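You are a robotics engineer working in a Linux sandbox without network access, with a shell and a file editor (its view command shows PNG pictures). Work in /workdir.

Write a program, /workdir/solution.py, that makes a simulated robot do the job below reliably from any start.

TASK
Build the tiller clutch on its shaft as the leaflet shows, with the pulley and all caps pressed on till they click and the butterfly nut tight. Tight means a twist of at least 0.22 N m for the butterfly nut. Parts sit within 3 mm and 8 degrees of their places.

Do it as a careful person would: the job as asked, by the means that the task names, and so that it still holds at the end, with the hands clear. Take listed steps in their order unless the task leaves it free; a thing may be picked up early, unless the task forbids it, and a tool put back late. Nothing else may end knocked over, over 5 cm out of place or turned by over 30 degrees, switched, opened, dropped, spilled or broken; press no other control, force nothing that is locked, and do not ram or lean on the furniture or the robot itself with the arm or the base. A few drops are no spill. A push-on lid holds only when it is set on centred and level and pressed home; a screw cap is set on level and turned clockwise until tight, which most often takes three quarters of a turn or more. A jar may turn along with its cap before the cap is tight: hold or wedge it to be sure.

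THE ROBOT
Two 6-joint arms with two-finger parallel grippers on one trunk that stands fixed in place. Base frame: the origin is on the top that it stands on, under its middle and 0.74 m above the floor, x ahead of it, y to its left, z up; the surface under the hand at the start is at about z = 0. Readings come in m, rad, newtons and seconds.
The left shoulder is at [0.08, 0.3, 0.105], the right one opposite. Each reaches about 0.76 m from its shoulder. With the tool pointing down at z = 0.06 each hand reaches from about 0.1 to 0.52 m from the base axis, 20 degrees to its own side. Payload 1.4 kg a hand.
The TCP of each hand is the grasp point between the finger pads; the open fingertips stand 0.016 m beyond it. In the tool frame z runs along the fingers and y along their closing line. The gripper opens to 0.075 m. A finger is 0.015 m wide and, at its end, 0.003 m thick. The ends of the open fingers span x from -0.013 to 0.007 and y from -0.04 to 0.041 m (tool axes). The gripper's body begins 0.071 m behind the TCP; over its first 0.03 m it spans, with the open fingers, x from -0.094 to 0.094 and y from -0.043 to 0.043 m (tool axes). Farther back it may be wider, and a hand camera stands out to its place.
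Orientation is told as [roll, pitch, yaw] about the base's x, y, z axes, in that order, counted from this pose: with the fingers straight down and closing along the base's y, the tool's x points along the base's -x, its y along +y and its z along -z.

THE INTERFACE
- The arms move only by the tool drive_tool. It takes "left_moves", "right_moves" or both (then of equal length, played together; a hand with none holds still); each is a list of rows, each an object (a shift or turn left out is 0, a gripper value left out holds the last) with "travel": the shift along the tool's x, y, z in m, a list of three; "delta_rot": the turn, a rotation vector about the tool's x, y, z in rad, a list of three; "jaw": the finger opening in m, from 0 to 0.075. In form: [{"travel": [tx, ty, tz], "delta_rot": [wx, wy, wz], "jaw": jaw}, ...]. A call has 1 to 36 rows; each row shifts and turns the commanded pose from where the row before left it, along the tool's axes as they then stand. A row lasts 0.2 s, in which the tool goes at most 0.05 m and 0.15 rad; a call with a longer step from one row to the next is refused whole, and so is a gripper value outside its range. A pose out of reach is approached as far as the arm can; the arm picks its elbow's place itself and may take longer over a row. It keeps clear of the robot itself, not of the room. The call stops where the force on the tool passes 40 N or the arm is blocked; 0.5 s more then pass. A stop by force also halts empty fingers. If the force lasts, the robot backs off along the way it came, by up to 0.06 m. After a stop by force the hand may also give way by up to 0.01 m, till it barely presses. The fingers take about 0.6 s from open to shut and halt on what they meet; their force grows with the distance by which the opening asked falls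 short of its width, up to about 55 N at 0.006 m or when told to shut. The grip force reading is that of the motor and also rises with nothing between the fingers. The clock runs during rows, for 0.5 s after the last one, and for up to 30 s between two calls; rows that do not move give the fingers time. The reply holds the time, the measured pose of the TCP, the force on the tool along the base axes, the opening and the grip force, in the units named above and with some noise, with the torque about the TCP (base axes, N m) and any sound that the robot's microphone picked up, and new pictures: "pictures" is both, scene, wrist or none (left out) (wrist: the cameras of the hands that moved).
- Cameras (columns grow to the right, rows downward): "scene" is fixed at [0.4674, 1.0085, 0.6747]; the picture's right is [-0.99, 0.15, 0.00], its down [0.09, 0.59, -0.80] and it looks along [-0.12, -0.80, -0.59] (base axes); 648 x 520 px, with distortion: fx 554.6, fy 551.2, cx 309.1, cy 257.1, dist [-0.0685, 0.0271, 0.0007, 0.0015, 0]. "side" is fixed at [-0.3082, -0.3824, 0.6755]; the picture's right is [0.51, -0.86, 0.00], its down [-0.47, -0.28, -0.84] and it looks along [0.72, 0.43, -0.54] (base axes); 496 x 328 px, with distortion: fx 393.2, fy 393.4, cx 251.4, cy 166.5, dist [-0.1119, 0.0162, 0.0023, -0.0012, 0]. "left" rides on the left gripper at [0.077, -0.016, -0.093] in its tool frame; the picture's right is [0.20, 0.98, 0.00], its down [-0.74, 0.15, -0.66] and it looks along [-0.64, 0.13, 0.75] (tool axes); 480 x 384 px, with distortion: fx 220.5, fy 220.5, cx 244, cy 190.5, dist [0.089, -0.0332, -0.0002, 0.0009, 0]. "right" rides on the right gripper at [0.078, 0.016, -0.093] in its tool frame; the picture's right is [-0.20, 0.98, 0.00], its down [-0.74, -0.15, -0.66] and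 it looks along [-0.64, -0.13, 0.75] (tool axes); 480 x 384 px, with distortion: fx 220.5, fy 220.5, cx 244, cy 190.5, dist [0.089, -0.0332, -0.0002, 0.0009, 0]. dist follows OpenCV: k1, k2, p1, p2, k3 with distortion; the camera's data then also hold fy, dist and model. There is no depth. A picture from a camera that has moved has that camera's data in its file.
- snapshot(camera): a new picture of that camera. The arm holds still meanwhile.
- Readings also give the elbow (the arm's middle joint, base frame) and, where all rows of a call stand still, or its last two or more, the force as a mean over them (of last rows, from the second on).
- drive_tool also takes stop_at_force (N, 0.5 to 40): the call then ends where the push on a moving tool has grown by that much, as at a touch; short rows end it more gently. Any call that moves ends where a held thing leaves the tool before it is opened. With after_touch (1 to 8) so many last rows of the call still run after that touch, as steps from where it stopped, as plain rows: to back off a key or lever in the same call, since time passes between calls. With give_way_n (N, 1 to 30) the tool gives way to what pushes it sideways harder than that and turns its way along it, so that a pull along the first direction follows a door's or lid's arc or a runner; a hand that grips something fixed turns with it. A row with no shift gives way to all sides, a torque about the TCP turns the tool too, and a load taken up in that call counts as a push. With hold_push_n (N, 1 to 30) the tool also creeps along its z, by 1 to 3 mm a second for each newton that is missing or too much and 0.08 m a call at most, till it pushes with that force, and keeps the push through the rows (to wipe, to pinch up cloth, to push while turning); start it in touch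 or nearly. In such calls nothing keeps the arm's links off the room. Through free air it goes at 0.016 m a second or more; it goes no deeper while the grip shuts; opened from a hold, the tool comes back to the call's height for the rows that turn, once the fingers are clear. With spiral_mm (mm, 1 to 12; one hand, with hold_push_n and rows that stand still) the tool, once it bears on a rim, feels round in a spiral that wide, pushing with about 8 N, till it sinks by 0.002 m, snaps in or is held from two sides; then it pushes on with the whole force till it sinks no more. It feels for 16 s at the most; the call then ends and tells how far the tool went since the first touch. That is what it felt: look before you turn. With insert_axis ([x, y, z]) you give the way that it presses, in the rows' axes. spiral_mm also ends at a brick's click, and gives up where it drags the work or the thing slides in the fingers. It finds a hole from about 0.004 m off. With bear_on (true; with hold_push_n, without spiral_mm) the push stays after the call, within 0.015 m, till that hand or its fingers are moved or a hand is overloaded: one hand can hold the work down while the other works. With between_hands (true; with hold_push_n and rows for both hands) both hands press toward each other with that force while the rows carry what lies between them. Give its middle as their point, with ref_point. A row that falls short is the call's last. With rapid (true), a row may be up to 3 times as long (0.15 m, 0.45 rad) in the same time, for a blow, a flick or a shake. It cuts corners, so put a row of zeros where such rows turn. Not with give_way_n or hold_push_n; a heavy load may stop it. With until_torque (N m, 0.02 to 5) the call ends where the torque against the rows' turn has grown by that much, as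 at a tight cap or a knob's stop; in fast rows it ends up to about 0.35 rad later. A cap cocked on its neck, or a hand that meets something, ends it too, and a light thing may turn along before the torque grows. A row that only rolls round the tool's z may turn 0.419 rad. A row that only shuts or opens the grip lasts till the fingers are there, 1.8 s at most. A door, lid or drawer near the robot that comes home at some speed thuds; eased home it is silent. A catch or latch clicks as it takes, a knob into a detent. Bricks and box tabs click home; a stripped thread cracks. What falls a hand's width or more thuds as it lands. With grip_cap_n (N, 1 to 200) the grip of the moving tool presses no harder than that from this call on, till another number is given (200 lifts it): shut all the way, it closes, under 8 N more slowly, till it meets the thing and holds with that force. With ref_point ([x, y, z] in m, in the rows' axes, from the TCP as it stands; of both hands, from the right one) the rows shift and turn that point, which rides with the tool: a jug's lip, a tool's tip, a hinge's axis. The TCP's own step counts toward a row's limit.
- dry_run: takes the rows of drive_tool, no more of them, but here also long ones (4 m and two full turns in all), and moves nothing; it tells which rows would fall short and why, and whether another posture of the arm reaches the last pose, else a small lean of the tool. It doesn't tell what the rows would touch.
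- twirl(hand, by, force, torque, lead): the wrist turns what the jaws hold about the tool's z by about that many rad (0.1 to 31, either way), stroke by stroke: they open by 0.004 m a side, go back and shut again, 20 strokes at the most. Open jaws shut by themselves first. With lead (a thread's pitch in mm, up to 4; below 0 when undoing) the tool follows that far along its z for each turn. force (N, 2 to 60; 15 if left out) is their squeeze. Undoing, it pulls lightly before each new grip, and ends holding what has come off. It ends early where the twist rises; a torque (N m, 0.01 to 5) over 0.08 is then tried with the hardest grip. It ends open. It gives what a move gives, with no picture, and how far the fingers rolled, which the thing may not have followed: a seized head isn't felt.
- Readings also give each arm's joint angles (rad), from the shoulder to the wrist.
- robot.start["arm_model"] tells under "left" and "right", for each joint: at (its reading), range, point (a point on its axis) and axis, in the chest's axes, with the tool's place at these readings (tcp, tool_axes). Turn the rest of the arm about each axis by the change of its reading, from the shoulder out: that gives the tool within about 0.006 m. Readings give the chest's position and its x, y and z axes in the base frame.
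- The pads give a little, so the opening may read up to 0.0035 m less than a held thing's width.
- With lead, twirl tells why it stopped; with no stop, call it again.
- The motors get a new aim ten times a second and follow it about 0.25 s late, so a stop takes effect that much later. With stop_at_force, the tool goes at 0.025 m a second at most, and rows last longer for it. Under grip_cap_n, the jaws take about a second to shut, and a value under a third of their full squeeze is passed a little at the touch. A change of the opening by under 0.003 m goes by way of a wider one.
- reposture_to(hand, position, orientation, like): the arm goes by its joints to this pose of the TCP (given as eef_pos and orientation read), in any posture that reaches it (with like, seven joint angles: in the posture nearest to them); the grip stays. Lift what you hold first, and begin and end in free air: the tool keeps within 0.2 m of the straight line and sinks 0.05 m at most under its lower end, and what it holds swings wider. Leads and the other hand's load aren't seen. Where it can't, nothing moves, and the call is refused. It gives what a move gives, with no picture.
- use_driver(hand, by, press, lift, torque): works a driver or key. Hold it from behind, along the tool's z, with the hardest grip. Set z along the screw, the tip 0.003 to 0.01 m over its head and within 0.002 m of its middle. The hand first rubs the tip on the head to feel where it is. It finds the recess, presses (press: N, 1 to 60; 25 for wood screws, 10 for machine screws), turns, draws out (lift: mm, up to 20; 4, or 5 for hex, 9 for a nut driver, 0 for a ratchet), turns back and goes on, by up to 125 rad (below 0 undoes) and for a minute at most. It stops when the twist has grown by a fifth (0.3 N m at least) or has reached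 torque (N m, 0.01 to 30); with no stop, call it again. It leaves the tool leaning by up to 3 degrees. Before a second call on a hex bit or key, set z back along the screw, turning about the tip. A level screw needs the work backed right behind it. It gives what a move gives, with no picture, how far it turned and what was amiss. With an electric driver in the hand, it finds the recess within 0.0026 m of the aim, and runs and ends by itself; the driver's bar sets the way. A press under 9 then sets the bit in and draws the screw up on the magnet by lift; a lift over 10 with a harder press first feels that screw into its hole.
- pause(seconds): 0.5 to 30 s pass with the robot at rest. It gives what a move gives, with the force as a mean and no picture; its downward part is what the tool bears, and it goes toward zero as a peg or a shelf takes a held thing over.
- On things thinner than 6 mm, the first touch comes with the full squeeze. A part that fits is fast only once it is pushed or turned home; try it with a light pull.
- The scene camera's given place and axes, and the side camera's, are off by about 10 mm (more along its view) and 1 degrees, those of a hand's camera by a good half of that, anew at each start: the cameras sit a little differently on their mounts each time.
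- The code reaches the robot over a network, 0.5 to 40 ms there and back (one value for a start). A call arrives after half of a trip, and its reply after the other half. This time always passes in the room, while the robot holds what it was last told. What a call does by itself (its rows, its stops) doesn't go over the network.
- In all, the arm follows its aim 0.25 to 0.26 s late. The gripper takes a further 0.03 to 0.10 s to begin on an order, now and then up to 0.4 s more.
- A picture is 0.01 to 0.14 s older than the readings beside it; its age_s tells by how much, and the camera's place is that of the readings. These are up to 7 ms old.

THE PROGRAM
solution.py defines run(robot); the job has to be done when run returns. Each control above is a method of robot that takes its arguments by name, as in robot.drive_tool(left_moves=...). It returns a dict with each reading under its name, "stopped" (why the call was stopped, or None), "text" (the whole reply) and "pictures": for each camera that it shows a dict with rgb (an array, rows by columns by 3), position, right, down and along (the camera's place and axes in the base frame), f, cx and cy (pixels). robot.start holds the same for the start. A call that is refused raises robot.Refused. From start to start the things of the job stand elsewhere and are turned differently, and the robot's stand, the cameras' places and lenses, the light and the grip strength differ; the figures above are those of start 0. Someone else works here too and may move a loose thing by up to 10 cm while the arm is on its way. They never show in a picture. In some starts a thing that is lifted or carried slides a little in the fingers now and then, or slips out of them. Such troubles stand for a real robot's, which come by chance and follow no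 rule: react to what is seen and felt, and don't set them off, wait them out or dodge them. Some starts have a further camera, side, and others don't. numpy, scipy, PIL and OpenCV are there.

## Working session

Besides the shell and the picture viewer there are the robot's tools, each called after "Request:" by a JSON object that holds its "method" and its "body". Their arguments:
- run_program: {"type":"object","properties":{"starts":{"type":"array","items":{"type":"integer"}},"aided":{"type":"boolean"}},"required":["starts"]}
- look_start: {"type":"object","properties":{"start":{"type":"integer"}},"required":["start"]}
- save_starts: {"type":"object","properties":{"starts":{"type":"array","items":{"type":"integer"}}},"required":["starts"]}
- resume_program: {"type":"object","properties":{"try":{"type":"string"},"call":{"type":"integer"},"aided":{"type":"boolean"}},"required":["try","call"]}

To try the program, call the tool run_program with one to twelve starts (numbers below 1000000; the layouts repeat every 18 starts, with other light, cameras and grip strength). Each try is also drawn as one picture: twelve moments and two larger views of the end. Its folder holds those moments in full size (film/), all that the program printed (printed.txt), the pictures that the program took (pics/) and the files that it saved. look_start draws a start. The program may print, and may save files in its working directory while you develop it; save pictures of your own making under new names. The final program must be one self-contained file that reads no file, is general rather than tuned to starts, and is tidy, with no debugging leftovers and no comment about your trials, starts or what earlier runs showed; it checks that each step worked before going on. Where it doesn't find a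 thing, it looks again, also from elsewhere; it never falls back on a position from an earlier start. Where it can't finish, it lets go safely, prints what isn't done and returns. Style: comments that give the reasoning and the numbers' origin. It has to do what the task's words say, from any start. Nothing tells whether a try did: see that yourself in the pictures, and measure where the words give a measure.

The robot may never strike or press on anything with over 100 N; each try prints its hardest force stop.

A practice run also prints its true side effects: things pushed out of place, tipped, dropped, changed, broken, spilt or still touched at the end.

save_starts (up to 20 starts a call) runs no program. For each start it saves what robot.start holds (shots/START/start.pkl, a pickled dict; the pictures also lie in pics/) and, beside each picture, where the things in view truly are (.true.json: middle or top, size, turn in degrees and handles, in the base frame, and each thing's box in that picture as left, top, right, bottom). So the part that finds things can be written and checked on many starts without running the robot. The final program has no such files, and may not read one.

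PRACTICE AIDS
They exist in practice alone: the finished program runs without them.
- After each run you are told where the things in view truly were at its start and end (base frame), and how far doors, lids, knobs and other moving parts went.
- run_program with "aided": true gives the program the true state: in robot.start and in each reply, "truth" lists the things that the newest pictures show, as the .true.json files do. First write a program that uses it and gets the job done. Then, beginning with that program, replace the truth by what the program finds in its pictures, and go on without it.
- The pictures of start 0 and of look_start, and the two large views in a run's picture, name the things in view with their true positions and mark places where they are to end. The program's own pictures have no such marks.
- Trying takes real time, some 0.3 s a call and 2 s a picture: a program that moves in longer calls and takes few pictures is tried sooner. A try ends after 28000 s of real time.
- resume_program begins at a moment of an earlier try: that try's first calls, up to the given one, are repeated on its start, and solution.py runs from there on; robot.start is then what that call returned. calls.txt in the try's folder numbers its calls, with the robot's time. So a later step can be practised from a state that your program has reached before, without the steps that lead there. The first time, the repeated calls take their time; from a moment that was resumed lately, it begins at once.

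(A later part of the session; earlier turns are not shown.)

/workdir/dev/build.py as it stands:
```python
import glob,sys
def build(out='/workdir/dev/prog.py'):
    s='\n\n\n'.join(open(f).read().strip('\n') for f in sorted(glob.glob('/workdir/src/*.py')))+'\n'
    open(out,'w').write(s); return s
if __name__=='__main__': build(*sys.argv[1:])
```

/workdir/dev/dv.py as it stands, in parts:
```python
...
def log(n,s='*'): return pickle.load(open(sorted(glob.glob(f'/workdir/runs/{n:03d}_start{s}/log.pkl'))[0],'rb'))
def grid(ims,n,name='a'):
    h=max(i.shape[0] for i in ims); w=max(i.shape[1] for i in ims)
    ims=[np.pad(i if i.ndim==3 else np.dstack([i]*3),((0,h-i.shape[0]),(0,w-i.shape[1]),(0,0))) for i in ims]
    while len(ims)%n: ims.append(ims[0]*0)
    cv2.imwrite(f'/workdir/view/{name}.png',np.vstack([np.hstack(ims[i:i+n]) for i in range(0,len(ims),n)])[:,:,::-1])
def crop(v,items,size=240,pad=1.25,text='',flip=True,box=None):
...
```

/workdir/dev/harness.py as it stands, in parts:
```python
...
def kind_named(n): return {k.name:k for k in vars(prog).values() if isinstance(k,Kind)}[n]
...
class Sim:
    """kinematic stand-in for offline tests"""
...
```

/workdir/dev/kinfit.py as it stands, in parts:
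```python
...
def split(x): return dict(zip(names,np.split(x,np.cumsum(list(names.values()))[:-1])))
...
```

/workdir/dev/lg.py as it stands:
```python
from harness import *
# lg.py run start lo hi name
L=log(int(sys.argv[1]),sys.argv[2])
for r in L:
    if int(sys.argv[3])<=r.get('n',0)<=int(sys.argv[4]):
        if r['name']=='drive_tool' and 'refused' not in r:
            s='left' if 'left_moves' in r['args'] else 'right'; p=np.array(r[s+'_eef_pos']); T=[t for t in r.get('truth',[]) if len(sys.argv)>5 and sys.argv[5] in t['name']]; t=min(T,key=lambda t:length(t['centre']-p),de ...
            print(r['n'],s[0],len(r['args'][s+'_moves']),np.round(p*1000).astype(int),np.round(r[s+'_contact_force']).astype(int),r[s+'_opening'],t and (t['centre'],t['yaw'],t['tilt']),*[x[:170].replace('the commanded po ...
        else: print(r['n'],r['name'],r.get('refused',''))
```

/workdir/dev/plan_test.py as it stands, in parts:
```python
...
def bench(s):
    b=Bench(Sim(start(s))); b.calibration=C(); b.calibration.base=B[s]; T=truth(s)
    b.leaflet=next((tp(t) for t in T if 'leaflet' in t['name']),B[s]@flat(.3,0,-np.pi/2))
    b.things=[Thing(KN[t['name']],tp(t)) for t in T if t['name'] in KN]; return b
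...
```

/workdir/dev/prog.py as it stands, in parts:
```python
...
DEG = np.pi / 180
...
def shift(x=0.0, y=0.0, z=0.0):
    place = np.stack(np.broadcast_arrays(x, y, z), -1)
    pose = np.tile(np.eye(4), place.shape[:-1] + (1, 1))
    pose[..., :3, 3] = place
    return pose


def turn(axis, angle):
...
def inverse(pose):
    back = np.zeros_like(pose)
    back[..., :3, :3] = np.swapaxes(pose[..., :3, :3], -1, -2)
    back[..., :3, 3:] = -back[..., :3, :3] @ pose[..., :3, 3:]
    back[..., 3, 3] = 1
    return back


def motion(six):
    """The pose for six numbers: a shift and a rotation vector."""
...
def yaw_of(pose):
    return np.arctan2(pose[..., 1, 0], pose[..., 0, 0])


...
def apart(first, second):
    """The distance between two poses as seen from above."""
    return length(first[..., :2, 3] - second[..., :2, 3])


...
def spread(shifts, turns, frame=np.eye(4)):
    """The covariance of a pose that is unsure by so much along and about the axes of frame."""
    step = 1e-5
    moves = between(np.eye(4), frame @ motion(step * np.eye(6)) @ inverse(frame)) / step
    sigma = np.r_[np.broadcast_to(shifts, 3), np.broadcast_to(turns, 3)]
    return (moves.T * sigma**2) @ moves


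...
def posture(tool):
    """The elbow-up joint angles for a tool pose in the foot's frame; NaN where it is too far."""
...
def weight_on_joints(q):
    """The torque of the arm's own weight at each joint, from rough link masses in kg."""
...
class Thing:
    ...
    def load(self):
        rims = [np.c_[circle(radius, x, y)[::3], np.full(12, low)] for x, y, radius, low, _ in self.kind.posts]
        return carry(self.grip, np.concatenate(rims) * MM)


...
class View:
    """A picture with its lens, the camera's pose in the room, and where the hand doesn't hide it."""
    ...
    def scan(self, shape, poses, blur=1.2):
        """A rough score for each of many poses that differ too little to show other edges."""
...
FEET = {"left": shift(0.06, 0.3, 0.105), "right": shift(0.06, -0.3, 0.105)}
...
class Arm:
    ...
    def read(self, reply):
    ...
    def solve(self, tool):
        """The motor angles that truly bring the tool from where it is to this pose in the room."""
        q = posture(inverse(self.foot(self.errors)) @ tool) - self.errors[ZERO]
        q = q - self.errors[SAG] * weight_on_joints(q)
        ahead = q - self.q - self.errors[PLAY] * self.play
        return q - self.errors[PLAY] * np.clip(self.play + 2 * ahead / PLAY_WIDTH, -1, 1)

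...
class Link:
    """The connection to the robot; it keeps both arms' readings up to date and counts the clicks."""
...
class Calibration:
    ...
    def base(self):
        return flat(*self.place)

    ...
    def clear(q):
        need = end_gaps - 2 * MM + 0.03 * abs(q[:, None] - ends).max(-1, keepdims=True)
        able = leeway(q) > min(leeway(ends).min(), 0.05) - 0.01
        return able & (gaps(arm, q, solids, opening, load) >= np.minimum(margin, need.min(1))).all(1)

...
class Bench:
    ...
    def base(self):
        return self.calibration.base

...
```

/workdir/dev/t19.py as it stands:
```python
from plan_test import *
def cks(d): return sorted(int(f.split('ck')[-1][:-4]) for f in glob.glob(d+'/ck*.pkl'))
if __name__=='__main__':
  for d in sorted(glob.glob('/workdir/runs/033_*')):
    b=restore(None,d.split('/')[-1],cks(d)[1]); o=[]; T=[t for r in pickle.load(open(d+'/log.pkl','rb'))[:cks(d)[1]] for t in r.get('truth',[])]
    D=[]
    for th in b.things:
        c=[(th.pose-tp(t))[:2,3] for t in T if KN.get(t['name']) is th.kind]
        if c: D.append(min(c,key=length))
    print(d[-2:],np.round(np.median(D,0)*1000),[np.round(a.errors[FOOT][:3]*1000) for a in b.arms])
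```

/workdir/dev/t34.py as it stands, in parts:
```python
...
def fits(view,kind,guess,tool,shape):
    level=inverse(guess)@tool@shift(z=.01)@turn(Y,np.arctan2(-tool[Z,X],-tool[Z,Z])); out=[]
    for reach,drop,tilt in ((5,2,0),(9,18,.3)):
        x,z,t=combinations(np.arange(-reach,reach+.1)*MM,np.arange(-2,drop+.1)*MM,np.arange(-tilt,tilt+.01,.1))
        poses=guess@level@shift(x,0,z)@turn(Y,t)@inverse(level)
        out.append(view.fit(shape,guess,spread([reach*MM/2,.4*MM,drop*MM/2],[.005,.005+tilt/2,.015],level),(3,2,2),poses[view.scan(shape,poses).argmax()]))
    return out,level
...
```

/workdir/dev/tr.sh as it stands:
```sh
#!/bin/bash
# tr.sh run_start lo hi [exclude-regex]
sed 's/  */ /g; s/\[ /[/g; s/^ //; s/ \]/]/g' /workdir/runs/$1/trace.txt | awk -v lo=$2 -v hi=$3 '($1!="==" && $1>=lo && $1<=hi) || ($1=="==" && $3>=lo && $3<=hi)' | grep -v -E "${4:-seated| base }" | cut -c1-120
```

```bash
cd /workdir/dev && python3 build.py && cat > t40.py <<'E'
from harness import *
np.set_printoptions(precision=2,suppress=True,linewidth=200)
L=log(33,sys.argv[1]); lo,hi=int(sys.argv[2]),int(sys.argv[3])
def track2(L,side):
    a=[x for x in Link(Sim(L[0])).arms if x.side==side][0]; C=a.told.copy(); O=[]
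    for i,r in enumerate(L):
        if 'refused' in r or 'args' not in r: continue
        rows=r['args'].get(side+'_moves')
        if side+'_eef_pos' in r: a.read(r)
        for w in rows or []: C=C@motion(w.get('travel',[0]*3)+w.get('delta_rot',[0]*3))
        if rows: O.append(np.r_[a.q,posture(inverse(FEET[side])@C),r['n'],len(rows)])
        if r.get('stopped') or 'out of reach' in r.get('text',''): C=a.told.copy()
    return np.array(O)
if __name__=='__main__':
  for side in FEET:
    O=track2(L,side)
    for k in range(1,len(O)):
        if lo<=O[k,12]<=hi: print(int(O[k,12]),side[0],int(O[k,13]),'dq',(O[k,:6]-O[k-1,:6])/DEG,'aim-q',(O[k,6:12]-O[k,:6])/DEG)
E
python3 t40.py 54 200 213; python3 lg.py 33 54 200 213; bash tr.sh 033_start54 195 215
```

```text
200 l 3 dq [-0.02 -0.01  0.01 -0.01  0.   -0.02] aim-q [-0.28 -0.01 -0.04  0.23 -0.4   0.52]
201 l 3 dq [ 0.17 -0.51 -2.78  3.82  0.02  0.11] aim-q [-0.36 -0.73 -0.9   0.74 -0.4   0.49]
203 l 17 dq [  9.89  39.71 -55.24 -19.39  -8.06  90.29] aim-q [-0.06  1.   -1.35  0.17 -0.45  1.1 ]
205 l 7 dq [ 0.13  0.14  6.55 -5.92  0.1   0.23] aim-q [-0.23 -0.58  0.4  -0.39 -0.17  0.99]
206 l 2 dq [-0.12 -0.18  0.36 -0.49  0.08  0.14] aim-q [-0.25 -1.17  0.3  -0.13 -0.17  0.95]
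207 l 2 dq [ 0.14  0.01 -0.02  0.38 -0.26 -0.08] aim-q [-0.13 -1.43  0.4   0.16 -0.24  0.46]
208 l 2 dq [-0.18 -0.73  1.01 -0.99  0.23  0.05] aim-q [-0.32 -0.96 -0.52  0.32  0.    0.9 ]
209 l 5 dq [ 0.14  0.2   2.17 -2.87  0.03  0.06] aim-q [-0.23  0.31  0.88 -0.79 -0.25  0.55]
210 l 3 dq [ 0.02 -0.    0.01 -0.42  0.01 -0.06] aim-q [-0.25  0.31  0.88 -0.37 -0.26  0.62]
211 l 5 dq [-0.03 -0.36 -7.76  8.73  0.07  0.01] aim-q [-0.25  0.87 -2.04  1.59 -0.38  0.56]
212 l 4 dq [-0.02  0.05 -0.9   0.51 -0.13 -0.1 ] aim-q [-0.23 -0.06  0.08  0.08 -0.15  0.71]
213 l 18 dq [-40.92   1.04 -11.61  35.68 -14.7   59.23] aim-q [-0.83 -0.55  1.37 -0.64 -0.93  0.7 ]
200 l 3 [369 194  78] [0 0 0] 0.0218 None
201 l 3 [367 195  93] [ 0  0 -1] 0.0218 None
202 snapshot 
203 l 17 [636 325  86] [-1  0  0] 0.075 None
204 snapshot 
205 l 7 [635 326  55] [2 1 0] 0.05 None
206 l 2 [635 325  56] [3 0 1] 0.05 None
207 l 2 [634 327  55] [ 1 -1  0] 0.05 None
208 l 2 [634 324  58] [2 0 0] 0.05 None
209 l 5 [637 326  47] [ 0 -1  1] 0.05 None
210 l 3 [638 326  48] [-1  0  1] 0.0 None
211 l 5 [634 325  84] [-2  0  0] 0.0 None
212 l 4 [635 326  88] [2 0 1] 0.0 None
213 l 18 [488  62 125] [-2  3 -1] 0.075 None
195 fed [-0.3 0. 1.1] [1.2 0.8 4.5] T[369 197 64] y98 t1
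202 verify [-0.3 -0.2 1.5 0. -0. 0.1] 0.73 T[369 197 63] y98 t0
== ck 202 thrust washer 347
202 plan thrust washer left 4.2 0.6 [0.64 0.33] 
204 confirm [-1.9 1. -0. 0. 0. 0.] 0.98 T[640 325 23] y-156 t0
210 closed [-7.4 -0.1 -5.5] 0.0 T[640 325 23] y-156 t0
211 ! the thrust washer isn't in the fingers as it should be
212 ! search [0.47 0.1] ['thrust washer']
214 ! search [0.51 0.22] ['thrust washer']
```

```bash
cd /workdir/dev && cat > t41.py <<'E'
from harness import *
np.set_printoptions(precision=2,suppress=True,linewidth=200)
def track3(L,side):
    a=[x for x in Link(Sim(L[0])).arms if x.side==side][0]; C=a.told.copy(); O=[]; F=inverse(FEET[side])
    for i,r in enumerate(L):
        if 'refused' in r or 'args' not in r: continue
        rows=r['args'].get(side+'_moves'); q0=a.q.copy(); Cs=[C]
        if side+'_eef_pos' in r: a.read(r)
        for w in rows or []: C=C@motion(w.get('travel',[0]*3)+w.get('delta_rot',[0]*3)); Cs.append(C)
        st=bool(r.get('stopped') or 'out of reach' in r.get('text',''))
        if rows: O.append(dict(n=r['n'],q0=q0,q=a.q.copy(),aims=posture(F@np.array(Cs)),jaw=rows[-1]['jaw'],opening=a.opening,stopped=st,force=a.force,z=a.told[2,3]))
        if st: C=a.told.copy()
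    return O
if __name__=='__main__':
    D={}
    for d in sorted(glob.glob('/workdir/runs/033_*')):
        L=pickle.load(open(d+'/log.pkl','rb'))
        for side in FEET: D[d[-2:],side]=track3(L,side)
    pickle.dump(D,open('lag.pkl','wb'))
E
python3 t41.py && cat > t42.py <<'E'
from harness import *
np.set_printoptions(precision=2,suppress=True,linewidth=200)
D=pickle.load(open('lag.pkl','rb'))
for j in range(6):
    print('joint',j); R=[]
    for key,O in D.items():
        A=[];y=[]
        for o in O:
            if o['jaw']==0 or o['stopped'] or len(o['aims'])<5: continue
            d=np.diff(o['aims'][:,j])/DEG
            if not np.isfinite(d).all() or abs(d[-3:].sum())<1.0 or len(set(np.sign(d[-3:])))>1 or abs(o['q'][j]-o['q0'][j])<2*DEG: continue
            s=np.sign(d[-1]); g=weight_on_joints(o['q'])[j]
            A.append([1,g,s,s*abs(g),d[-1]]); y.append((o['aims'][-1,j]-o['q'][j])/DEG)
        A=np.array(A);y=np.array(y)
        if len(y)<25: continue
        c=np.linalg.solve(A.T@A+np.diag([5,.01,.01,.01,.01]),A.T@y); R.append(np.r_[c,np.std(y-A@c),np.sqrt(np.mean((y-A[:,2]*LAG[j]/DEG)**2)),len(y),abs(A[:,1]).max()])
    R=np.array(R); print(' mean',R.mean(0)); print(' sd  ',R.std(0))
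E
python3 t42.py
```

```text
joint 0
 mean [-0.02  0.    0.28  0.    0.    0.37  0.42 36.5   0.  ]
 sd   [0.09 0.   0.09 0.   0.16 0.22 0.23 8.91 0.  ]
joint 1
 mean [ 0.04 -0.02  0.13  0.07  0.06  0.36  0.49 41.91 12.82]
 sd   [ 0.07  0.02  0.25  0.04  0.12  0.18  0.32 12.68  0.55]
joint 2
 mean [-0.02 -0.01  0.25  0.04  0.1   0.49  0.59 66.17  6.24]
 sd   [ 0.07  0.04  0.78  0.16  0.28  0.16  0.34 17.48  0.1 ]
joint 3
 mean [ 0.01  0.02  0.32  0.07  0.12  0.33  0.42 66.55  1.23]
 sd   [ 0.09  0.18  0.15  0.3   0.22  0.08  0.21 12.4   0.05]
joint 4
 mean [-0.04  0.15  0.43  0.46  0.12  0.31  0.47 33.86  0.26]
 sd   [0.11 1.69 0.23 0.64 0.19 0.14 0.18 7.22 0.02]
joint 5
 mean [ 0.04  0.    0.42  0.   -0.02  0.35  0.4  47.18  0.  ]
 sd   [0.13 0.   0.14 0.   0.08 0.13 0.16 9.32 0.  ]
```

```bash
cd /workdir/dev && cat > t42.py <<'E'
from harness import *
np.set_printoptions(precision=2,suppress=True,linewidth=200)
D=pickle.load(open('lag.pkl','rb'))
for key in [('54','left'),('57','right'),('63','left')]:
  for j in (1,2,3):
    R=[]
    for o in D[key]:
        if o['jaw']==0 or o['stopped']: continue
        dd=np.diff(o['aims'],axis=0)/DEG; d=dd[:,j]
        if not np.isfinite(d).all() or abs(dd[1:]).max()>2.2 or abs(dd).max()<1e-3: continue
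        dq=(o['q'][j]-o['q0'][j])/DEG
        R.append([weight_on_joints(o['q'])[j],dq,(o['aims'][-1,j]-o['q'][j])/DEG])
    R=np.array(R); R=R[np.argsort(R[:,1])]
    print(key,j,' '.join(f'({g:.0f} {a:.1f} {b:.2f})' for g,a,b in R))
E
python3 t42.py; grep -h closed ../runs/033_*/trace.txt | sed 's/.*closed \[//; s/\].*//' | python3 -c "
import sys,numpy as np
A=np.array([list(map(float,l.split())) for l in sys.stdin]); print(len(A),A.mean(0),A.std(0),np.sort(np.linalg.norm(A,axis=1))[::-1][:20].round(1))"; for d in ../runs/033_*; do echo $d $(grep -h closed $d/trace.txt | sed 's/.*closed \[//; s/\].*//' | awk '{printf "%.1f ", sqrt($1*$1+$2*$2+$3*$3)}'); done
```

```text
138 [-0.09565217  0.01884058  0.11594203] [1.30766246 0.56652395 1.10566698] [9.2 5.5 4.8 3.9 3.9 3.7 3.3 3.3 3.2 3.2 3.  2.9 2.5 2.4 2.4 2.4 2.4 2.3
 2.2 2.2]
../runs/033_start54 0.5 1.9 0.9 0.4 3.9 1.0 0.9 9.2 2.4 1.3 1.0 1.8 3.3 1.1 3.2
../runs/033_start56 2.1 0.7 0.8 1.7 0.3 0.3 1.1 2.3 1.8 0.6 1.2 1.3 3.2
../runs/033_start57 2.2 1.0 0.5 0.2 0.9 0.3 1.3 0.9 1.2 0.5 1.7 0.5 0.4 0.9
../runs/033_start58 0.5 1.4
../runs/033_start59 1.2 1.9 2.1 1.0 2.4 1.2 1.7 0.9 0.9 1.3 1.4 1.8 0.8
../runs/033_start60 1.0 0.6 1.0 1.0 1.2 1.7 1.5 0.6 1.4 1.0 0.9 1.0 3.7 1.3 2.2
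../runs/033_start61 1.7 1.1 0.1 1.0 0.8 1.5 0.8 2.0 1.7 1.5 5.5 3.3 0.5 0.8 2.4
../runs/033_start63 1.7 0.6 1.1 0.4 1.4 1.4 0.6 1.3 0.5 0.7 0.8 1.4 2.1
../runs/033_start66 0.9 1.2 0.9 1.8 0.3 0.9 1.5 1.3 2.9 0.4 1.1 3.0
../runs/033_start67 1.1 0.9 0.8
../runs/033_start69 1.0 0.5 0.7 1.4 0.8 1.9 0.6 1.7 1.1 2.5 1.4 3.9 2.4 1.6 4.8 0.2 0.9 1.4
../runs/033_start71 0.4 2.0 0.9 2.0 1.1Traceback (most recent call last):
  File "/workdir/dev/t42.py", line 10, in <module>
    if not np.isfinite(d).all() or abs(dd[1:]).max()>2.2 or abs(dd).max()<1e-3: continue
                                   ~~~~~~~~~~~~~~~^^
    return umr_maximum(a, axis, None, out, keepdims, initial, where)
ValueError: zero-size array to reduction operation maximum which has no identity
```

```bash
cd /workdir/dev && sed -i 's/if not np.isfinite(d).all() or abs(dd\[1:\])/if len(d)<2 or not np.isfinite(d).all() or abs(dd[1:])/' t42.py && python3 t42.py
```

```text
('54', 'left') 1 (12 -1.3 -0.46) (13 -0.7 -0.96) (7 -0.5 -0.73) (8 -0.5 -1.04) (13 -0.2 -1.16) (13 -0.2 -1.13) (13 -0.2 -1.17) (12 -0.1 -0.70) (9 -0.1 -1.18) (9 -0.1 -1.63) (9 -0.0 -1.03) (9 -0.0 -1.51) (5 -0.0 -0.90) (11 -0.0 -0.97) (11 0.0 -0.93) (13 0.0 -1.43) (12 0.0 0.40) (12 0.1 0.06) (12 0.1 -0.87) (12 0.1 0.46) (12 0.1 0.68) (5 0.1 -0.25) (11 0.1 -0.01) (12 0.1 0.24) (13 0.1 -0.58) (10 0.2 0.87) (13 0.2 0.31) (13 0.2 -0.13) (13 0.2 -0.60) (12 0.3 0.02) (11 0.3 0.29) (7 0.4 -0.02) (12 0.4 0.35) (11 0.4 0.18) (9 0.6 -0.34) (10 0.7 0.93) (8 0.9 0.42) (11 1.1 0.70) (7 1.2 0.99) (11 1.2 0.04) (7 1.4 0.83) (7 1.4 0.08) (10 1.5 1.01) (4 1.7 0.74) (4 1.8 0.55) (4 1.9 -0.07) (4 2.0 -0.26) (7 2.0 0.39) (5 2.2 0.15) (5 2.3 0.12) (11 2.4 0.13) (11 2.9 0.88)
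('54', 'left') 2 (5 -5.6 -0.63) (6 -3.7 -0.06) (5 -3.0 -0.43) (5 -2.8 -0.90) (6 -1.6 -0.04) (6 -1.2 0.24) (6 -0.8 -0.76) (6 -0.5 -0.30) (5 -0.0 -0.57) (6 -0.0 0.40) (5 0.0 2.47) (5 0.1 1.32) (6 0.2 1.85) (6 0.2 0.60) (5 0.3 2.43) (5 0.3 0.94) (6 0.4 0.30) (6 0.5 1.53) (6 0.7 0.45) (6 0.8 0.76) (6 1.0 -0.52) (6 1.1 1.10) (5 1.6 -0.05) (6 2.2 1.56) (6 2.2 0.88) (6 2.7 1.77) (5 2.8 2.33) (5 2.9 1.56) (5 3.0 0.08) (6 3.1 1.06) (5 3.2 0.87) (5 3.3 0.42) (5 3.3 0.78) (5 3.3 1.20) (5 3.5 0.66) (6 3.6 0.22) (6 3.8 0.54) (6 3.9 -0.40) (5 3.9 0.95) (6 4.0 1.00) (6 4.2 0.50) (6 4.4 1.78) (6 4.5 0.58) (5 4.8 0.60) (5 4.8 0.32) (6 4.9 -0.31) (5 5.6 2.07) (6 5.9 0.35) (6 6.5 0.40) (6 6.8 0.09) (6 7.2 -0.21) (6 10.5 -0.18)
('54', 'left') 3 (1 -7.2 -0.21) (1 -6.3 -0.30) (0 -6.1 -0.35) (0 -6.1 -0.25) (1 -6.1 -0.29) (1 -6.0 -0.03) (1 -5.9 -0.39) (1 -5.8 -0.77) (0 -5.7 -0.26) (1 -5.4 -0.28) (1 -5.4 -0.68) (1 -5.3 -0.38) (0 -5.3 -0.12) (1 -5.2 -0.69) (1 -5.1 -1.09) (0 -4.8 -0.72) (1 -4.8 -0.37) (1 -4.5 0.12) (0 -4.3 0.26) (1 -4.3 -0.78) (0 -4.3 -0.83) (1 -4.2 -1.15) (0 -4.1 -0.45) (1 -4.1 -0.83) (0 -4.1 0.01) (1 -4.0 -0.48) (1 -4.0 -0.11) (0 -4.0 -0.83) (1 -3.7 -1.08) (1 -2.9 -0.79) (1 -1.0 0.32) (1 -0.7 -0.19) (1 -0.5 -0.13) (1 -0.5 -1.09) (1 -0.4 -0.17) (1 -0.4 -0.54) (0 -0.3 -0.05) (1 -0.3 -0.79) (1 -0.3 -0.45) (1 -0.2 -0.61) (1 -0.1 -0.50) (1 0.0 -1.32) (0 0.2 0.27) (0 0.3 0.11) (1 0.4 0.16) (1 0.5 0.02) (1 0.9 0.03) (1 1.0 -0.00) (0 3.7 0.81) (0 3.8 0.74) (0 4.3 0.14) (0 5.2 0.20)
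('57', 'right') 1 (6 -1.3 -1.15) (5 -1.1 -1.20) (4 -0.4 -1.04) (11 -0.1 -1.01) (8 -0.1 -1.00) (7 -0.1 -1.07) (9 -0.1 -0.11) (10 -0.1 -0.72) (11 -0.1 -0.84) (11 0.0 0.12) (11 0.0 0.56) (12 0.2 0.37) (12 0.2 0.26) (9 0.2 0.46) (9 0.2 0.56) (11 0.3 0.25) (7 0.4 0.77) (11 0.5 0.04) (10 0.6 0.70) (9 0.9 0.41) (5 0.9 0.21) (9 1.0 0.54) (10 1.0 0.26) (9 1.1 0.60) (6 1.1 0.31) (7 1.3 -0.03) (9 1.4 0.50) (8 1.4 0.71) (5 1.5 0.03) (10 1.5 0.30) (9 1.5 0.10) (8 1.9 0.42) (7 1.9 -0.09) (6 2.0 -0.18) (9 2.2 0.40) (9 2.3 0.56) (6 2.7 -0.06) (6 3.0 -0.14)
('57', 'right') 2 (6 -5.0 -1.02) (5 -5.0 -0.34) (5 -4.7 -0.65) (5 -3.5 -0.72) (6 -3.3 -0.67) (5 -3.2 -0.80) (6 -0.0 0.11) (5 0.1 -0.12) (6 0.3 1.18) (6 0.4 1.29) (5 0.6 0.28) (5 0.9 0.44) (3 1.9 0.67) (5 2.5 0.70) (6 2.5 0.67) (5 2.6 0.64) (6 2.7 0.74) (5 2.8 0.38) (3 2.9 0.63) (5 3.0 0.40) (5 3.0 0.29) (6 3.2 0.64) (5 3.2 0.29) (5 3.3 1.11) (5 3.8 0.09) (5 4.0 0.64) (5 4.0 0.95) (6 4.3 0.60) (6 4.4 0.74) (5 4.5 1.04) (5 4.6 0.19) (6 4.6 0.61) (6 4.8 0.21) (6 4.8 0.38) (5 5.1 0.28) (6 5.1 1.28) (6 5.2 1.07) (6 6.0 0.62)
('57', 'right') 3 (1 -6.0 0.04) (1 -6.0 0.31) (0 -5.9 0.30) (1 -5.7 0.00) (-1 -5.6 -0.14) (1 -5.6 -0.33) (0 -5.5 -0.70) (1 -5.5 0.03) (1 -5.5 -0.41) (0 -5.3 -0.49) (0 -5.3 -0.27) (0 -5.2 -0.31) (1 -4.9 0.45) (0 -4.8 -0.16) (-1 -4.7 -0.20) (0 -4.7 -0.56) (0 -4.6 -0.20) (1 -4.6 -0.27) (0 -4.5 -0.02) (0 -4.4 0.13) (1 -4.2 -0.16) (0 -4.1 0.13) (1 -4.1 -0.38) (0 -4.1 0.09) (0 -3.9 -0.30) (1 -3.7 -0.33) (0 -0.4 -0.01) (1 -0.3 -0.34) (0 -0.2 0.17) (0 -0.2 -0.69) (1 0.1 0.44) (0 0.4 0.62) (0 3.9 0.67) (1 4.1 0.64) (0 4.2 0.60) (0 5.0 0.39) (0 5.9 1.07) (0 6.2 0.20)Traceback (most recent call last):
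  File "/workdir/dev/t42.py", line 13, in <module>
    R=np.array(R); R=R[np.argsort(R[:,1])]
                                  ~^^^^^
IndexError: too many indices for array: array is 1-dimensional, but 2 were indexed
```

```bash
cd /workdir/dev && cat t34.py; echo ------; cat t33.py | head -30; echo ------; cat t29.py | head -40; echo -----; cat dv.py | head -50
```

```text
from t19 import *
G=pickle.load(open('grips.pkl','rb'))
def col(v):
    if v.colours is None: v.colours=cv2.GaussianBlur(np.float32(v.rgb),(0,0),.6)@OPPONENT.T
    return v
def fits(view,kind,guess,tool,shape):
    level=inverse(guess)@tool@shift(z=.01)@turn(Y,np.arctan2(-tool[Z,X],-tool[Z,Z])); out=[]
    for reach,drop,tilt in ((5,2,0),(9,18,.3)):
        x,z,t=combinations(np.arange(-reach,reach+.1)*MM,np.arange(-2,drop+.1)*MM,np.arange(-tilt,tilt+.01,.1))
        poses=guess@level@shift(x,0,z)@turn(Y,t)@inverse(level)
        out.append(view.fit(shape,guess,spread([reach*MM/2,.4*MM,drop*MM/2],[.005,.005+tilt/2,.015],level),(3,2,2),poses[view.scan(shape,poses).argmax()]))
    return out,level
if __name__=='__main__':
  ims=[]; R=[]
  for s,n,kn,v,g,tool,t in G:
    k=kind_named(kn); (a,b),level=fits(col(v),k,g,tool,k.shape if k is NUT else k.outline)
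    da,db=(between(g@level,f.pose@level)*K6 for f in (a,b)); R.append((kn,a.score/k.par,b.score-a.score,*da[:3]))
    if b.score-a.score>.06 or a.score/k.par<.72 or (k is NUT and s in(60,69,66)):
        print(s,n,kn,da.round(1),round(a.score,2),db.round(1),round(b.score,2),t and t['tilt']); ims.append(crop(v,[(k.shape,a.pose),(k.shape,b.pose)],190,1.6,text=f'{s} {n}'))
  grid(ims[:28],7)
  for k in KN.values():
    M=np.array([r[1:] for r in R if r[0]==k.name])
    if len(M): print(k.name,M.mean(0),M.std(0))
------
from t19 import *
from ds import dataset
import collections, copy as cp
W=collections.defaultdict(list); G=[]
for d in sorted(glob.glob('/workdir/runs/033_*')):
    s=int(d[-2:]); N={n[0]:n for n in pickle.load(open(d+'/notes.pkl','rb')) if n[1]=='grip'}; L={r.get('n'):r for r in log(33,s)}
    for n,x in N.items():
        r=L[n-1]; W[x[2]].append(r[x[9]+'_contact_force'][2])
        v=View(L[n]['pictures'][x[9]],x[7]); v.clear=np.unpackbits(x[10]).reshape(v.clear.shape); v.colours=None
        T=[t for t in L[n].get('truth',[]) if KN.get(t['name']) and KN[t['name']].name==x[2]]; t=min(T,key=lambda t:length(t['centre']-x[8][:3,3]),default=None)
        G.append((s,n,x[2],v,x[3],x[8],t))
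pickle.dump(G,open('grips.pkl','wb'))
for k,w in W.items(): print(k,len(w),np.round(np.mean(w),2),np.round(np.std(w),2))
------
from t19 import *
from ds import dataset
import copy as cp
# gather all hand views of loose parts in batch 33 with the truth
out=[]
for d in sorted(glob.glob('/workdir/runs/033_*')):
    s=int(d[-2:]); b,V,T=dataset(s,33,cks(d)[0])
    for v in V:
        for t in v.truth:
            k=KN.get(t['name'])
            if not k or t['centre'][2]>.027 or t.get('tilt'): continue
            P=shift(-.003)@tp(t); dist=length((v.pose-P)[:3,3])
            if dist>.4: continue
            u=v.pixels(P,v.edges(k.shape,P)[:,:3])
            if v.shows(u).mean()<.97: continue
            w=cp.copy(v); w.arm=None; w.truth=None; w.colours=None
            th=refit(v,k,P,.006); out.append((s,v.n,k.name,dist,unit((v.pose-P)[:3,3])[2],th.merit,th.pose,w))
pickle.dump(out,open('/workdir/dev/loose.pkl','wb'))
for k in KN.values():
    M=np.array([o[3:6] for o in out if o[2]==k.name]); print(k.name,len(M),np.percentile(M[:,2],[2,10,25,50,90]),'steep',np.percentile(M[M[:,1]>.93,2],[10,50]),'near',np.percentile(M[M[:,0]<.23,2],[10,50]))
-----
import sys; sys.path.insert(0,'/workdir/dev')
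import build
if "solution" not in " ".join(f.filename for f in __import__("traceback").extract_stack()): build.build()
from prog import *
import prog, pickle, json, glob, time
np.set_printoptions(precision=2,suppress=True,linewidth=190)
K6=np.r_[[1000]*3,[1/DEG]*3]
def start(s): return pickle.load(open(f'/workdir/shots/{s}/start.pkl','rb'))
def truth(s):
    T={}
    for f in glob.glob(f'/workdir/shots/{s}/pics/*.true.json'):
        for t in json.load(open(f))['things']: T[t['name'],tuple(t['centre'])]=t
    return list(T.values())
def log(n,s='*'): return pickle.load(open(sorted(glob.glob(f'/workdir/runs/{n:03d}_start{s}/log.pkl'))[0],'rb'))
def grid(ims,n,name='a'):
    h=max(i.shape[0] for i in ims); w=max(i.shape[1] for i in ims)
    ims=[np.pad(i if i.ndim==3 else np.dstack([i]*3),((0,h-i.shape[0]),(0,w-i.shape[1]),(0,0))) for i in ims]
    while len(ims)%n: ims.append(ims[0]*0)
    cv2.imwrite(f'/workdir/view/{name}.png',np.vstack([np.hstack(ims[i:i+n]) for i in range(0,len(ims),n)])[:,:,::-1])
def crop(v,items,size=240,pad=1.25,text='',flip=True,box=None):
    U=[v.pixels(p,v.edges(s,p)[:,:3]) for s,p in items]
    u=np.clip(U[0],0,v.rgb.shape[1::-1]) if box is None else box; c=(u.min(0)+u.max(0))/2; k=max(12,np.ptp(u,axis=0).max())*pad/size*(-1 if flip else 1)
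    im=cv2.warpAffine(v.rgb,np.array([[k,0,c[0]-k*size/2],[0,k,c[1]-k*size/2]]),(size,size),flags=cv2.INTER_CUBIC|cv2.WARP_INVERSE_MAP)
    for uv,col in zip(U,[(0,255,0),(255,0,255),(0,255,255),(255,255,255)]):
        if len(uv):
          for a in (uv[v.shows(uv)]-c)/k+size/2: cv2.circle(im,tuple(np.round(a*8).astype(int).tolist()),4,col,-1,cv2.LINE_AA,3)
    cv2.putText(im,text,(2,12),0,.4,(0,0,0),3); cv2.putText(im,text,(2,12),0,.4,(255,255,255),1)
    return im
def plot(series,w=1200,h=200,name='a',x=None):
    ims=[]
    for S in series:
        S=np.asarray(S,float).reshape(len(S),-1); im=np.full((h,w,3),255,np.uint8); lo,hi=np.nanmin(S),np.nanmax(S)+1e-9; st=10**np.floor(np.log10((hi-lo)/3)); st*=5 if (hi-lo)/st>16 else 2 if (hi-lo)/st>8 else 1
        fy=lambda v:h-8-(v-lo)/(hi-lo)*(h-16); xs=40+np.arange(len(S))*(w-50)/len(S)
        for v in np.arange(np.ceil(lo/st),hi/st)*st: cv2.line(im,(0,int(fy(v))),(w,int(fy(v))),(215,)*3); cv2.putText(im,f'{v:.4g}',(0,int(fy(v))+3),0,.35,(0,0,0))
        for i in range(0,len(S),10): cv2.line(im,(int(xs[i]),0),(int(xs[i]),h),(215,)*3); cv2.putText(im,str(i if x is None else x[i]),(int(xs[i]),h-1),0,.3,(0,0,0))
        for c,col in zip(S.T,[(255,0,0),(0,160,0),(0,0,255),(220,160,0),(200,0,200),(0,180,180)]):
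            P=np.int32(np.c_[xs,fy(c)]); cv2.polylines(im,[P],False,col,1,cv2.LINE_AA); [cv2.circle(im,tuple(p.tolist()),2,col,-1) for p in P]
        im[0]=0; ims.append(im)
    grid(ims,1,name)
```

```bash
cd /workdir/dev && cat > t43.py <<'E'
from plan_test import *
import collections
R=collections.defaultdict(list)
for s in range(18):
    b=bench(s); o=[]
    for t in b.things:
        d=min(apart(t.middle,f) for f in FEET.values()); p=(inverse(b.base)@t.middle)[:2,3]; R[t.kind.name].append(np.r_[p,d])
        if d>.6: o.append(f'{t.kind.name} {d:.3f}')
    print(s,b.base[:2,3],round(yaw_of(b.base)/DEG),len(b.things),o)
for k,v in R.items(): v=np.array(v); print(k,len(v),'x',v[:,0].min().round(2),v[:,0].max().round(2),'|y|',abs(v[:,1]).min().round(2),abs(v[:,1]).max().round(2),'d',v[:,2].min().round(2),v[:,2].max().round(2))
E
python3 t43.py
```

```text
0 [0.4  0.16] -45 14 []
1 [0.43 0.02] 90 14 ['bearing sleeve 0.738']
2 [ 0.4  -0.19] 45 14 ['thread cap 0.605']
3 [ 0.38 -0.23] -1 14 []
4 [0.29 0.04] -1 14 []
5 [ 0.34 -0.19] 0 12 []
6 [0.3  0.06] 0 14 []
7 [ 0.39 -0.18] 45 14 ['pulley 0.636']
8 [0.5  0.06] 90 14 ['drum 0.621', 'pulley 0.690']
9 [ 0.37 -0.18] 44 14 []
10 [ 0.38 -0.17] 1 13 []
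11 [0.3  0.04] 0 14 []
12 [0.41 0.06] 89 14 ['pulley 0.627', 'thread cap 0.743']
13 [0.31 0.17] 0 13 []
14 [ 0.37 -0.22] 44 14 []
15 [0.43 0.02] 89 14 ['pulley 0.646', 'thread cap 0.764']
16 [ 0.4  -0.16] 45 12 []
17 [0.4  0.06] 90 14 ['pulley 0.647', 'thread cap 0.605']
shoe 54 x -0.28 0.3 |y| 0.01 0.41 d 0.09 0.54
thrust washer 18 x 0.03 0.15 |y| 0.12 0.29 d 0.21 0.58
bearing sleeve 18 x -0.22 0.24 |y| 0.07 0.32 d 0.11 0.74
drum 18 x -0.17 0.12 |y| 0.04 0.32 d 0.17 0.62
top washer 18 x 0.03 0.18 |y| 0.06 0.24 d 0.25 0.53
pin cap 51 x -0.24 0.24 |y| 0.0 0.43 d 0.11 0.51
pulley 18 x -0.21 0.17 |y| 0.02 0.39 d 0.17 0.69
butterfly nut 18 x -0.21 0.19 |y| 0.02 0.24 d 0.12 0.55
thread cap 16 x -0.21 0.18 |y| 0.03 0.37 d 0.16 0.76
peg board 17 x 0.03 0.14 |y| 0.09 0.26 d 0.23 0.55
```

```bash
cd /workdir/dev && cat > t44.py <<'E'
from t19 import *
import collections
P=collections.defaultdict(list); Nn=collections.defaultdict(list); H=collections.defaultdict(list); ims=[]
def seen(view,kind,seat):
    heights = shift(z=np.arange(-3, 6) * MM); fits=[]; shape=kind.shape if kind is NUT else kind.outline
    for yaw in np.arange(0, np.pi, 10 * DEG) if kind is NUT else [0]:
        poses = seat @ turn(Z, yaw) @ heights
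        guess = poses[view.scan(shape, poses).argmax()]
        fits.append(view.fit(shape, guess, spread([0.4 * MM, 0.4 * MM, 2 * MM], [0.01, 0.01, 0.05]), (2, 2)))
    return max(fits, key=lambda fit: fit.score)
for d in sorted(glob.glob('/workdir/runs/033_*')):
    s=int(d[-2:]); N=[n for n in pickle.load(open(d+'/notes.pkl','rb')) if n[1]=='verify']; L={r.get('n'):r for r in log(33,s)}; prev=None
    for x in N:
        v=View(L[x[0]]['pictures'][x[9]],x[7]); v.clear=np.unpackbits(x[10]).reshape(v.clear.shape); k=kind_named(x[2])
        if k is not NUT:
            f=seen(v,k,x[3]); P[k.name].append(f.score/k.par); H[k.name].append((f.pose-x[3])[2,3]*1000)
            if prev is not None: Nn[k.name].append(seen(prev,k,x[3]).score/k.par)
            if s in (57,61): ims.append(crop(v,[(k.shape,f.pose)],160,1.7,text=f'{s} {f.score/k.par:.2f}'))
        prev=v
for k in P: print(k,'pos',np.sort(P[k])[:5],'neg',np.sort(Nn[k])[-5:],'h',np.percentile(H[k],[0,50,100]))
grid(ims,8)
E
python3 t44.py
```

```text
shoe pos [0.45 0.52 0.57 0.57 0.57] neg [0.33 0.34 0.36 0.39 0.52] h [-1.6   0.03  1.29]
pin cap pos [0.45 0.57 0.58 0.62 0.75] neg [0.31 0.34 0.35 0.35 0.43] h [-1.91  1.05  5.93]
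thrust washer pos [0.73 0.73 0.74 0.82 0.83] neg [0.36 0.37 0.38 0.39 0.51] h [0.35 0.81 2.14]
bearing sleeve pos [0.55 0.68 0.69 0.78 0.81] neg [0.34 0.35 0.38 0.41 0.42] h [-0.82  0.3   1.7 ]
drum pos [0.84 0.92 0.93 0.96 0.96] neg [0.29 0.3  0.3  0.32 0.35] h [-3.24 -2.05 -0.77]
pulley pos [0.72 0.78 0.81 0.88 0.91] neg [0.52 0.52 0.52 0.53 0.6 ] h [0.24 0.98 1.32]
top washer pos [0.43 0.43 0.44 0.51 0.54] neg [0.6  0.61 0.61 0.67 0.71] h [-0.43  1.09  5.09]
thread cap pos [0.94 0.96 0.97 0.98 0.98] neg [0.43 0.53 0.54 0.55 0.56] h [0.02 0.39 0.55]
```

View /workdir/view/a.png

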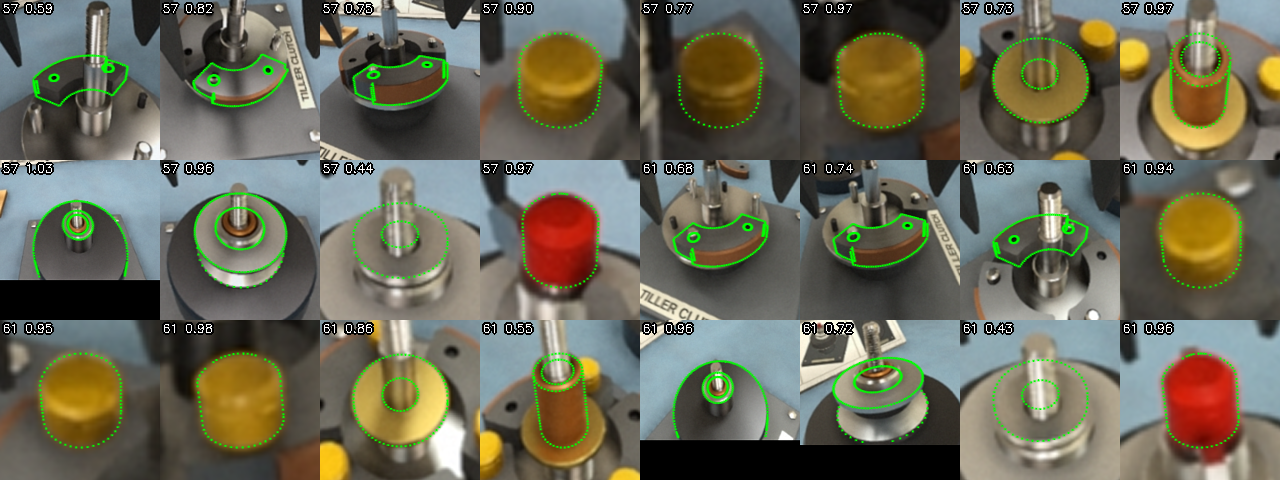

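```bash
cd /workdir/dev && for k in "top washer" "thrust washer" "bearing sleeve" "drum" "pulley" "butterfly nut" "thread cap" "pin cap"; do echo "$k:" $(cat ../runs/033_*/trace.txt | awk -v k="$k" '/ plan /{on=index($0,k)} on&&/closed/{sub(/^[^\]]*\] /,""); printf "%s ",$1}' | cut -c1-100); done; grep -h leaflet ../runs/033_*/trace.txt | sed 's/np.float64//g' | cut -c1-110; ls ../shots | sort -n | tr '\n' ' '
```

```text
top washer: 0.0264 0.026 0.0267 0.0267 0.026 0.0266 0.0261 0.0266 0.0266
thrust washer: 0.0 0.0325 0.0327 0.0328 0.0323 0.0323 0.0327 0.0317 0.0319 0.0328
bearing sleeve: 0.0187 0.0188 0.0185 0.0188 0.0187 0.0186 0.0185 0.0185 0.0187 0.0187 0.0184 0.0187
drum: 0.0296 0.0289 0.0292 0.029 0.029 0.0289 0.0294 0.0297 0.029 0.0293 0.0295
pulley: 0.0542 0.0545 0.0546 0.0535 0.0546 0.0547 0.0541 0.0538 0.0547
butterfly nut: 0.0168 0.0163 0.0164 0.0165 0.0166 0.0166 0.0163 0.0165 0.0165 0.0164 0.0166
thread cap: 0.0139 0.0139 0.0139 0.0139 0.0141 0.0141 0.0139
pin cap: 0.0122 0.0128 0.0128 0.0127 0.0127 0.0127 0.0126 0.0126 0.0126 0.0125 0.0125 0.0129 0.0128 0.0128 0.
0 ! leaflet 0.26637682707413385 {'scene': (0.6516197202574703)}
0 ! leaflet 0.5167531457500181 {'scene': (0.709131072247866), 'side': (0.5205347741444445)}
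0 ! leaflet 0.5300850627996577 {'scene': (0.5718461612545209), 'side': (0.7223541888208607)}
0 ! leaflet 0.2915942496147709 {'scene': (0.6507078099901308), 'side': (0.4451585151612932)}
0 ! leaflet 0.5405353325000708 {'scene': (0.6847641654548453), 'side': (0.62153198878476)}
0 ! leaflet 0.18220434327056442 {'scene': (0.666907862573564)}
0 ! leaflet 0.245284094326738 {'scene': (0.7596323102746324)}
0 ! leaflet 0.41928981007009314 {'scene': (0.7678427067679996), 'side': (0.5238315009901579)}
0 ! leaflet 0.2406261554662732 {'scene': (0.7886093497212091), 'side': (0.7065551152867454)}
0 ! leaflet 0.6358321093130803 {'scene': (0.6558807892902213), 'side': (0.5606240277702756)}
0 ! leaflet 0.44217149613294315 {'scene': (0.715843600729255), 'side': (0.6875917228615039)}
0 ! leaflet 0.4414649650513419 {'scene': (0.7262740304966514), 'side': (0.7148389633607439)}
0 1 2 3 4 5 6 7 8 9 10 11 12 13 14 15 16 17 18 19 
```

Request:
{"method": "save_starts", "body": {"starts": [900,901,902,903,904,905,906,907,908,909,910,911,912,913,914,915,916,917,918,919]}}

```text
shots/900: start.pkl, pics/000_scene.true.json, pics/000_right.true.json, pics/000_left.true.json, pics/000_side.true.json
shots/901: start.pkl, pics/000_scene.true.json, pics/000_right.true.json, pics/000_left.true.json, pics/000_side.true.json
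shots/902: start.pkl, pics/000_scene.true.json, pics/000_right.true.json, pics/000_left.true.json, pics/000_side.true.json
shots/903: start.pkl, pics/000_scene.true.json, pics/000_right.true.json, pics/000_left.true.json, pics/000_side.true.json
shots/904: start.pkl, pics/000_scene.true.json, pics/000_right.true.json, pics/000_left.true.json, pics/000_side.true.json
shots/905: start.pkl, pics/000_scene.true.json, pics/000_right.true.json, pics/000_left.true.json, pics/000_side.true.json
shots/906: start.pkl, pics/000_scene.true.json, pics/000_right.true.json, pics/000_left.true.json, pics/000_side.true.json
shots/907: start.pkl, pics/000_scene.true.json, pics/000_right.true.json, pics/000_left.true.json, pics/000_side.true.json
shots/908: start.pkl, pics/000_scene.true.json, pics/000_right.true.json, pics/000_left.true.json, pics/000_side.true.json
shots/909: start.pkl, pics/000_scene.true.json, pics/000_right.true.json, pics/000_left.true.json, pics/000_side.true.json
shots/910: start.pkl, pics/000_scene.true.json, pics/000_right.true.json, pics/000_left.true.json, pics/000_side.true.json
shots/911: start.pkl, pics/000_scene.true.json, pics/000_right.true.json, pics/000_left.true.json, pics/000_side.true.json
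shots/912: start.pkl, pics/000_scene.true.json, pics/000_right.true.json, pics/000_left.true.json, pics/000_side.true.json
shots/913: start.pkl, pics/000_scene.true.json, pics/000_right.true.json, pics/000_left.true.json, pics/000_side.true.json
shots/914: start.pkl, pics/000_scene.true.json, pics/000_right.true.json, pics/000_left.true.json, pics/000_side.true.json
shots/915: start.pkl, pics/000_scene.true.json, pics/000_right.true.json, pics/000_left.true.json, pics/000_side.true.json
shots/916: start.pkl, pics/000_scene.true.json, pics/000_right.true.json, pics/000_left.true.json, pics/000_side.true.json
shots/917: start.pkl, pics/000_scene.true.json, pics/000_right.true.json, pics/000_left.true.json, pics/000_side.true.json
shots/918: start.pkl, pics/000_scene.true.json, pics/000_right.true.json, pics/000_left.true.json, pics/000_side.true.json
shots/919: start.pkl, pics/000_scene.true.json, pics/000_right.true.json, pics/000_left.true.json, pics/000_side.true.json
```

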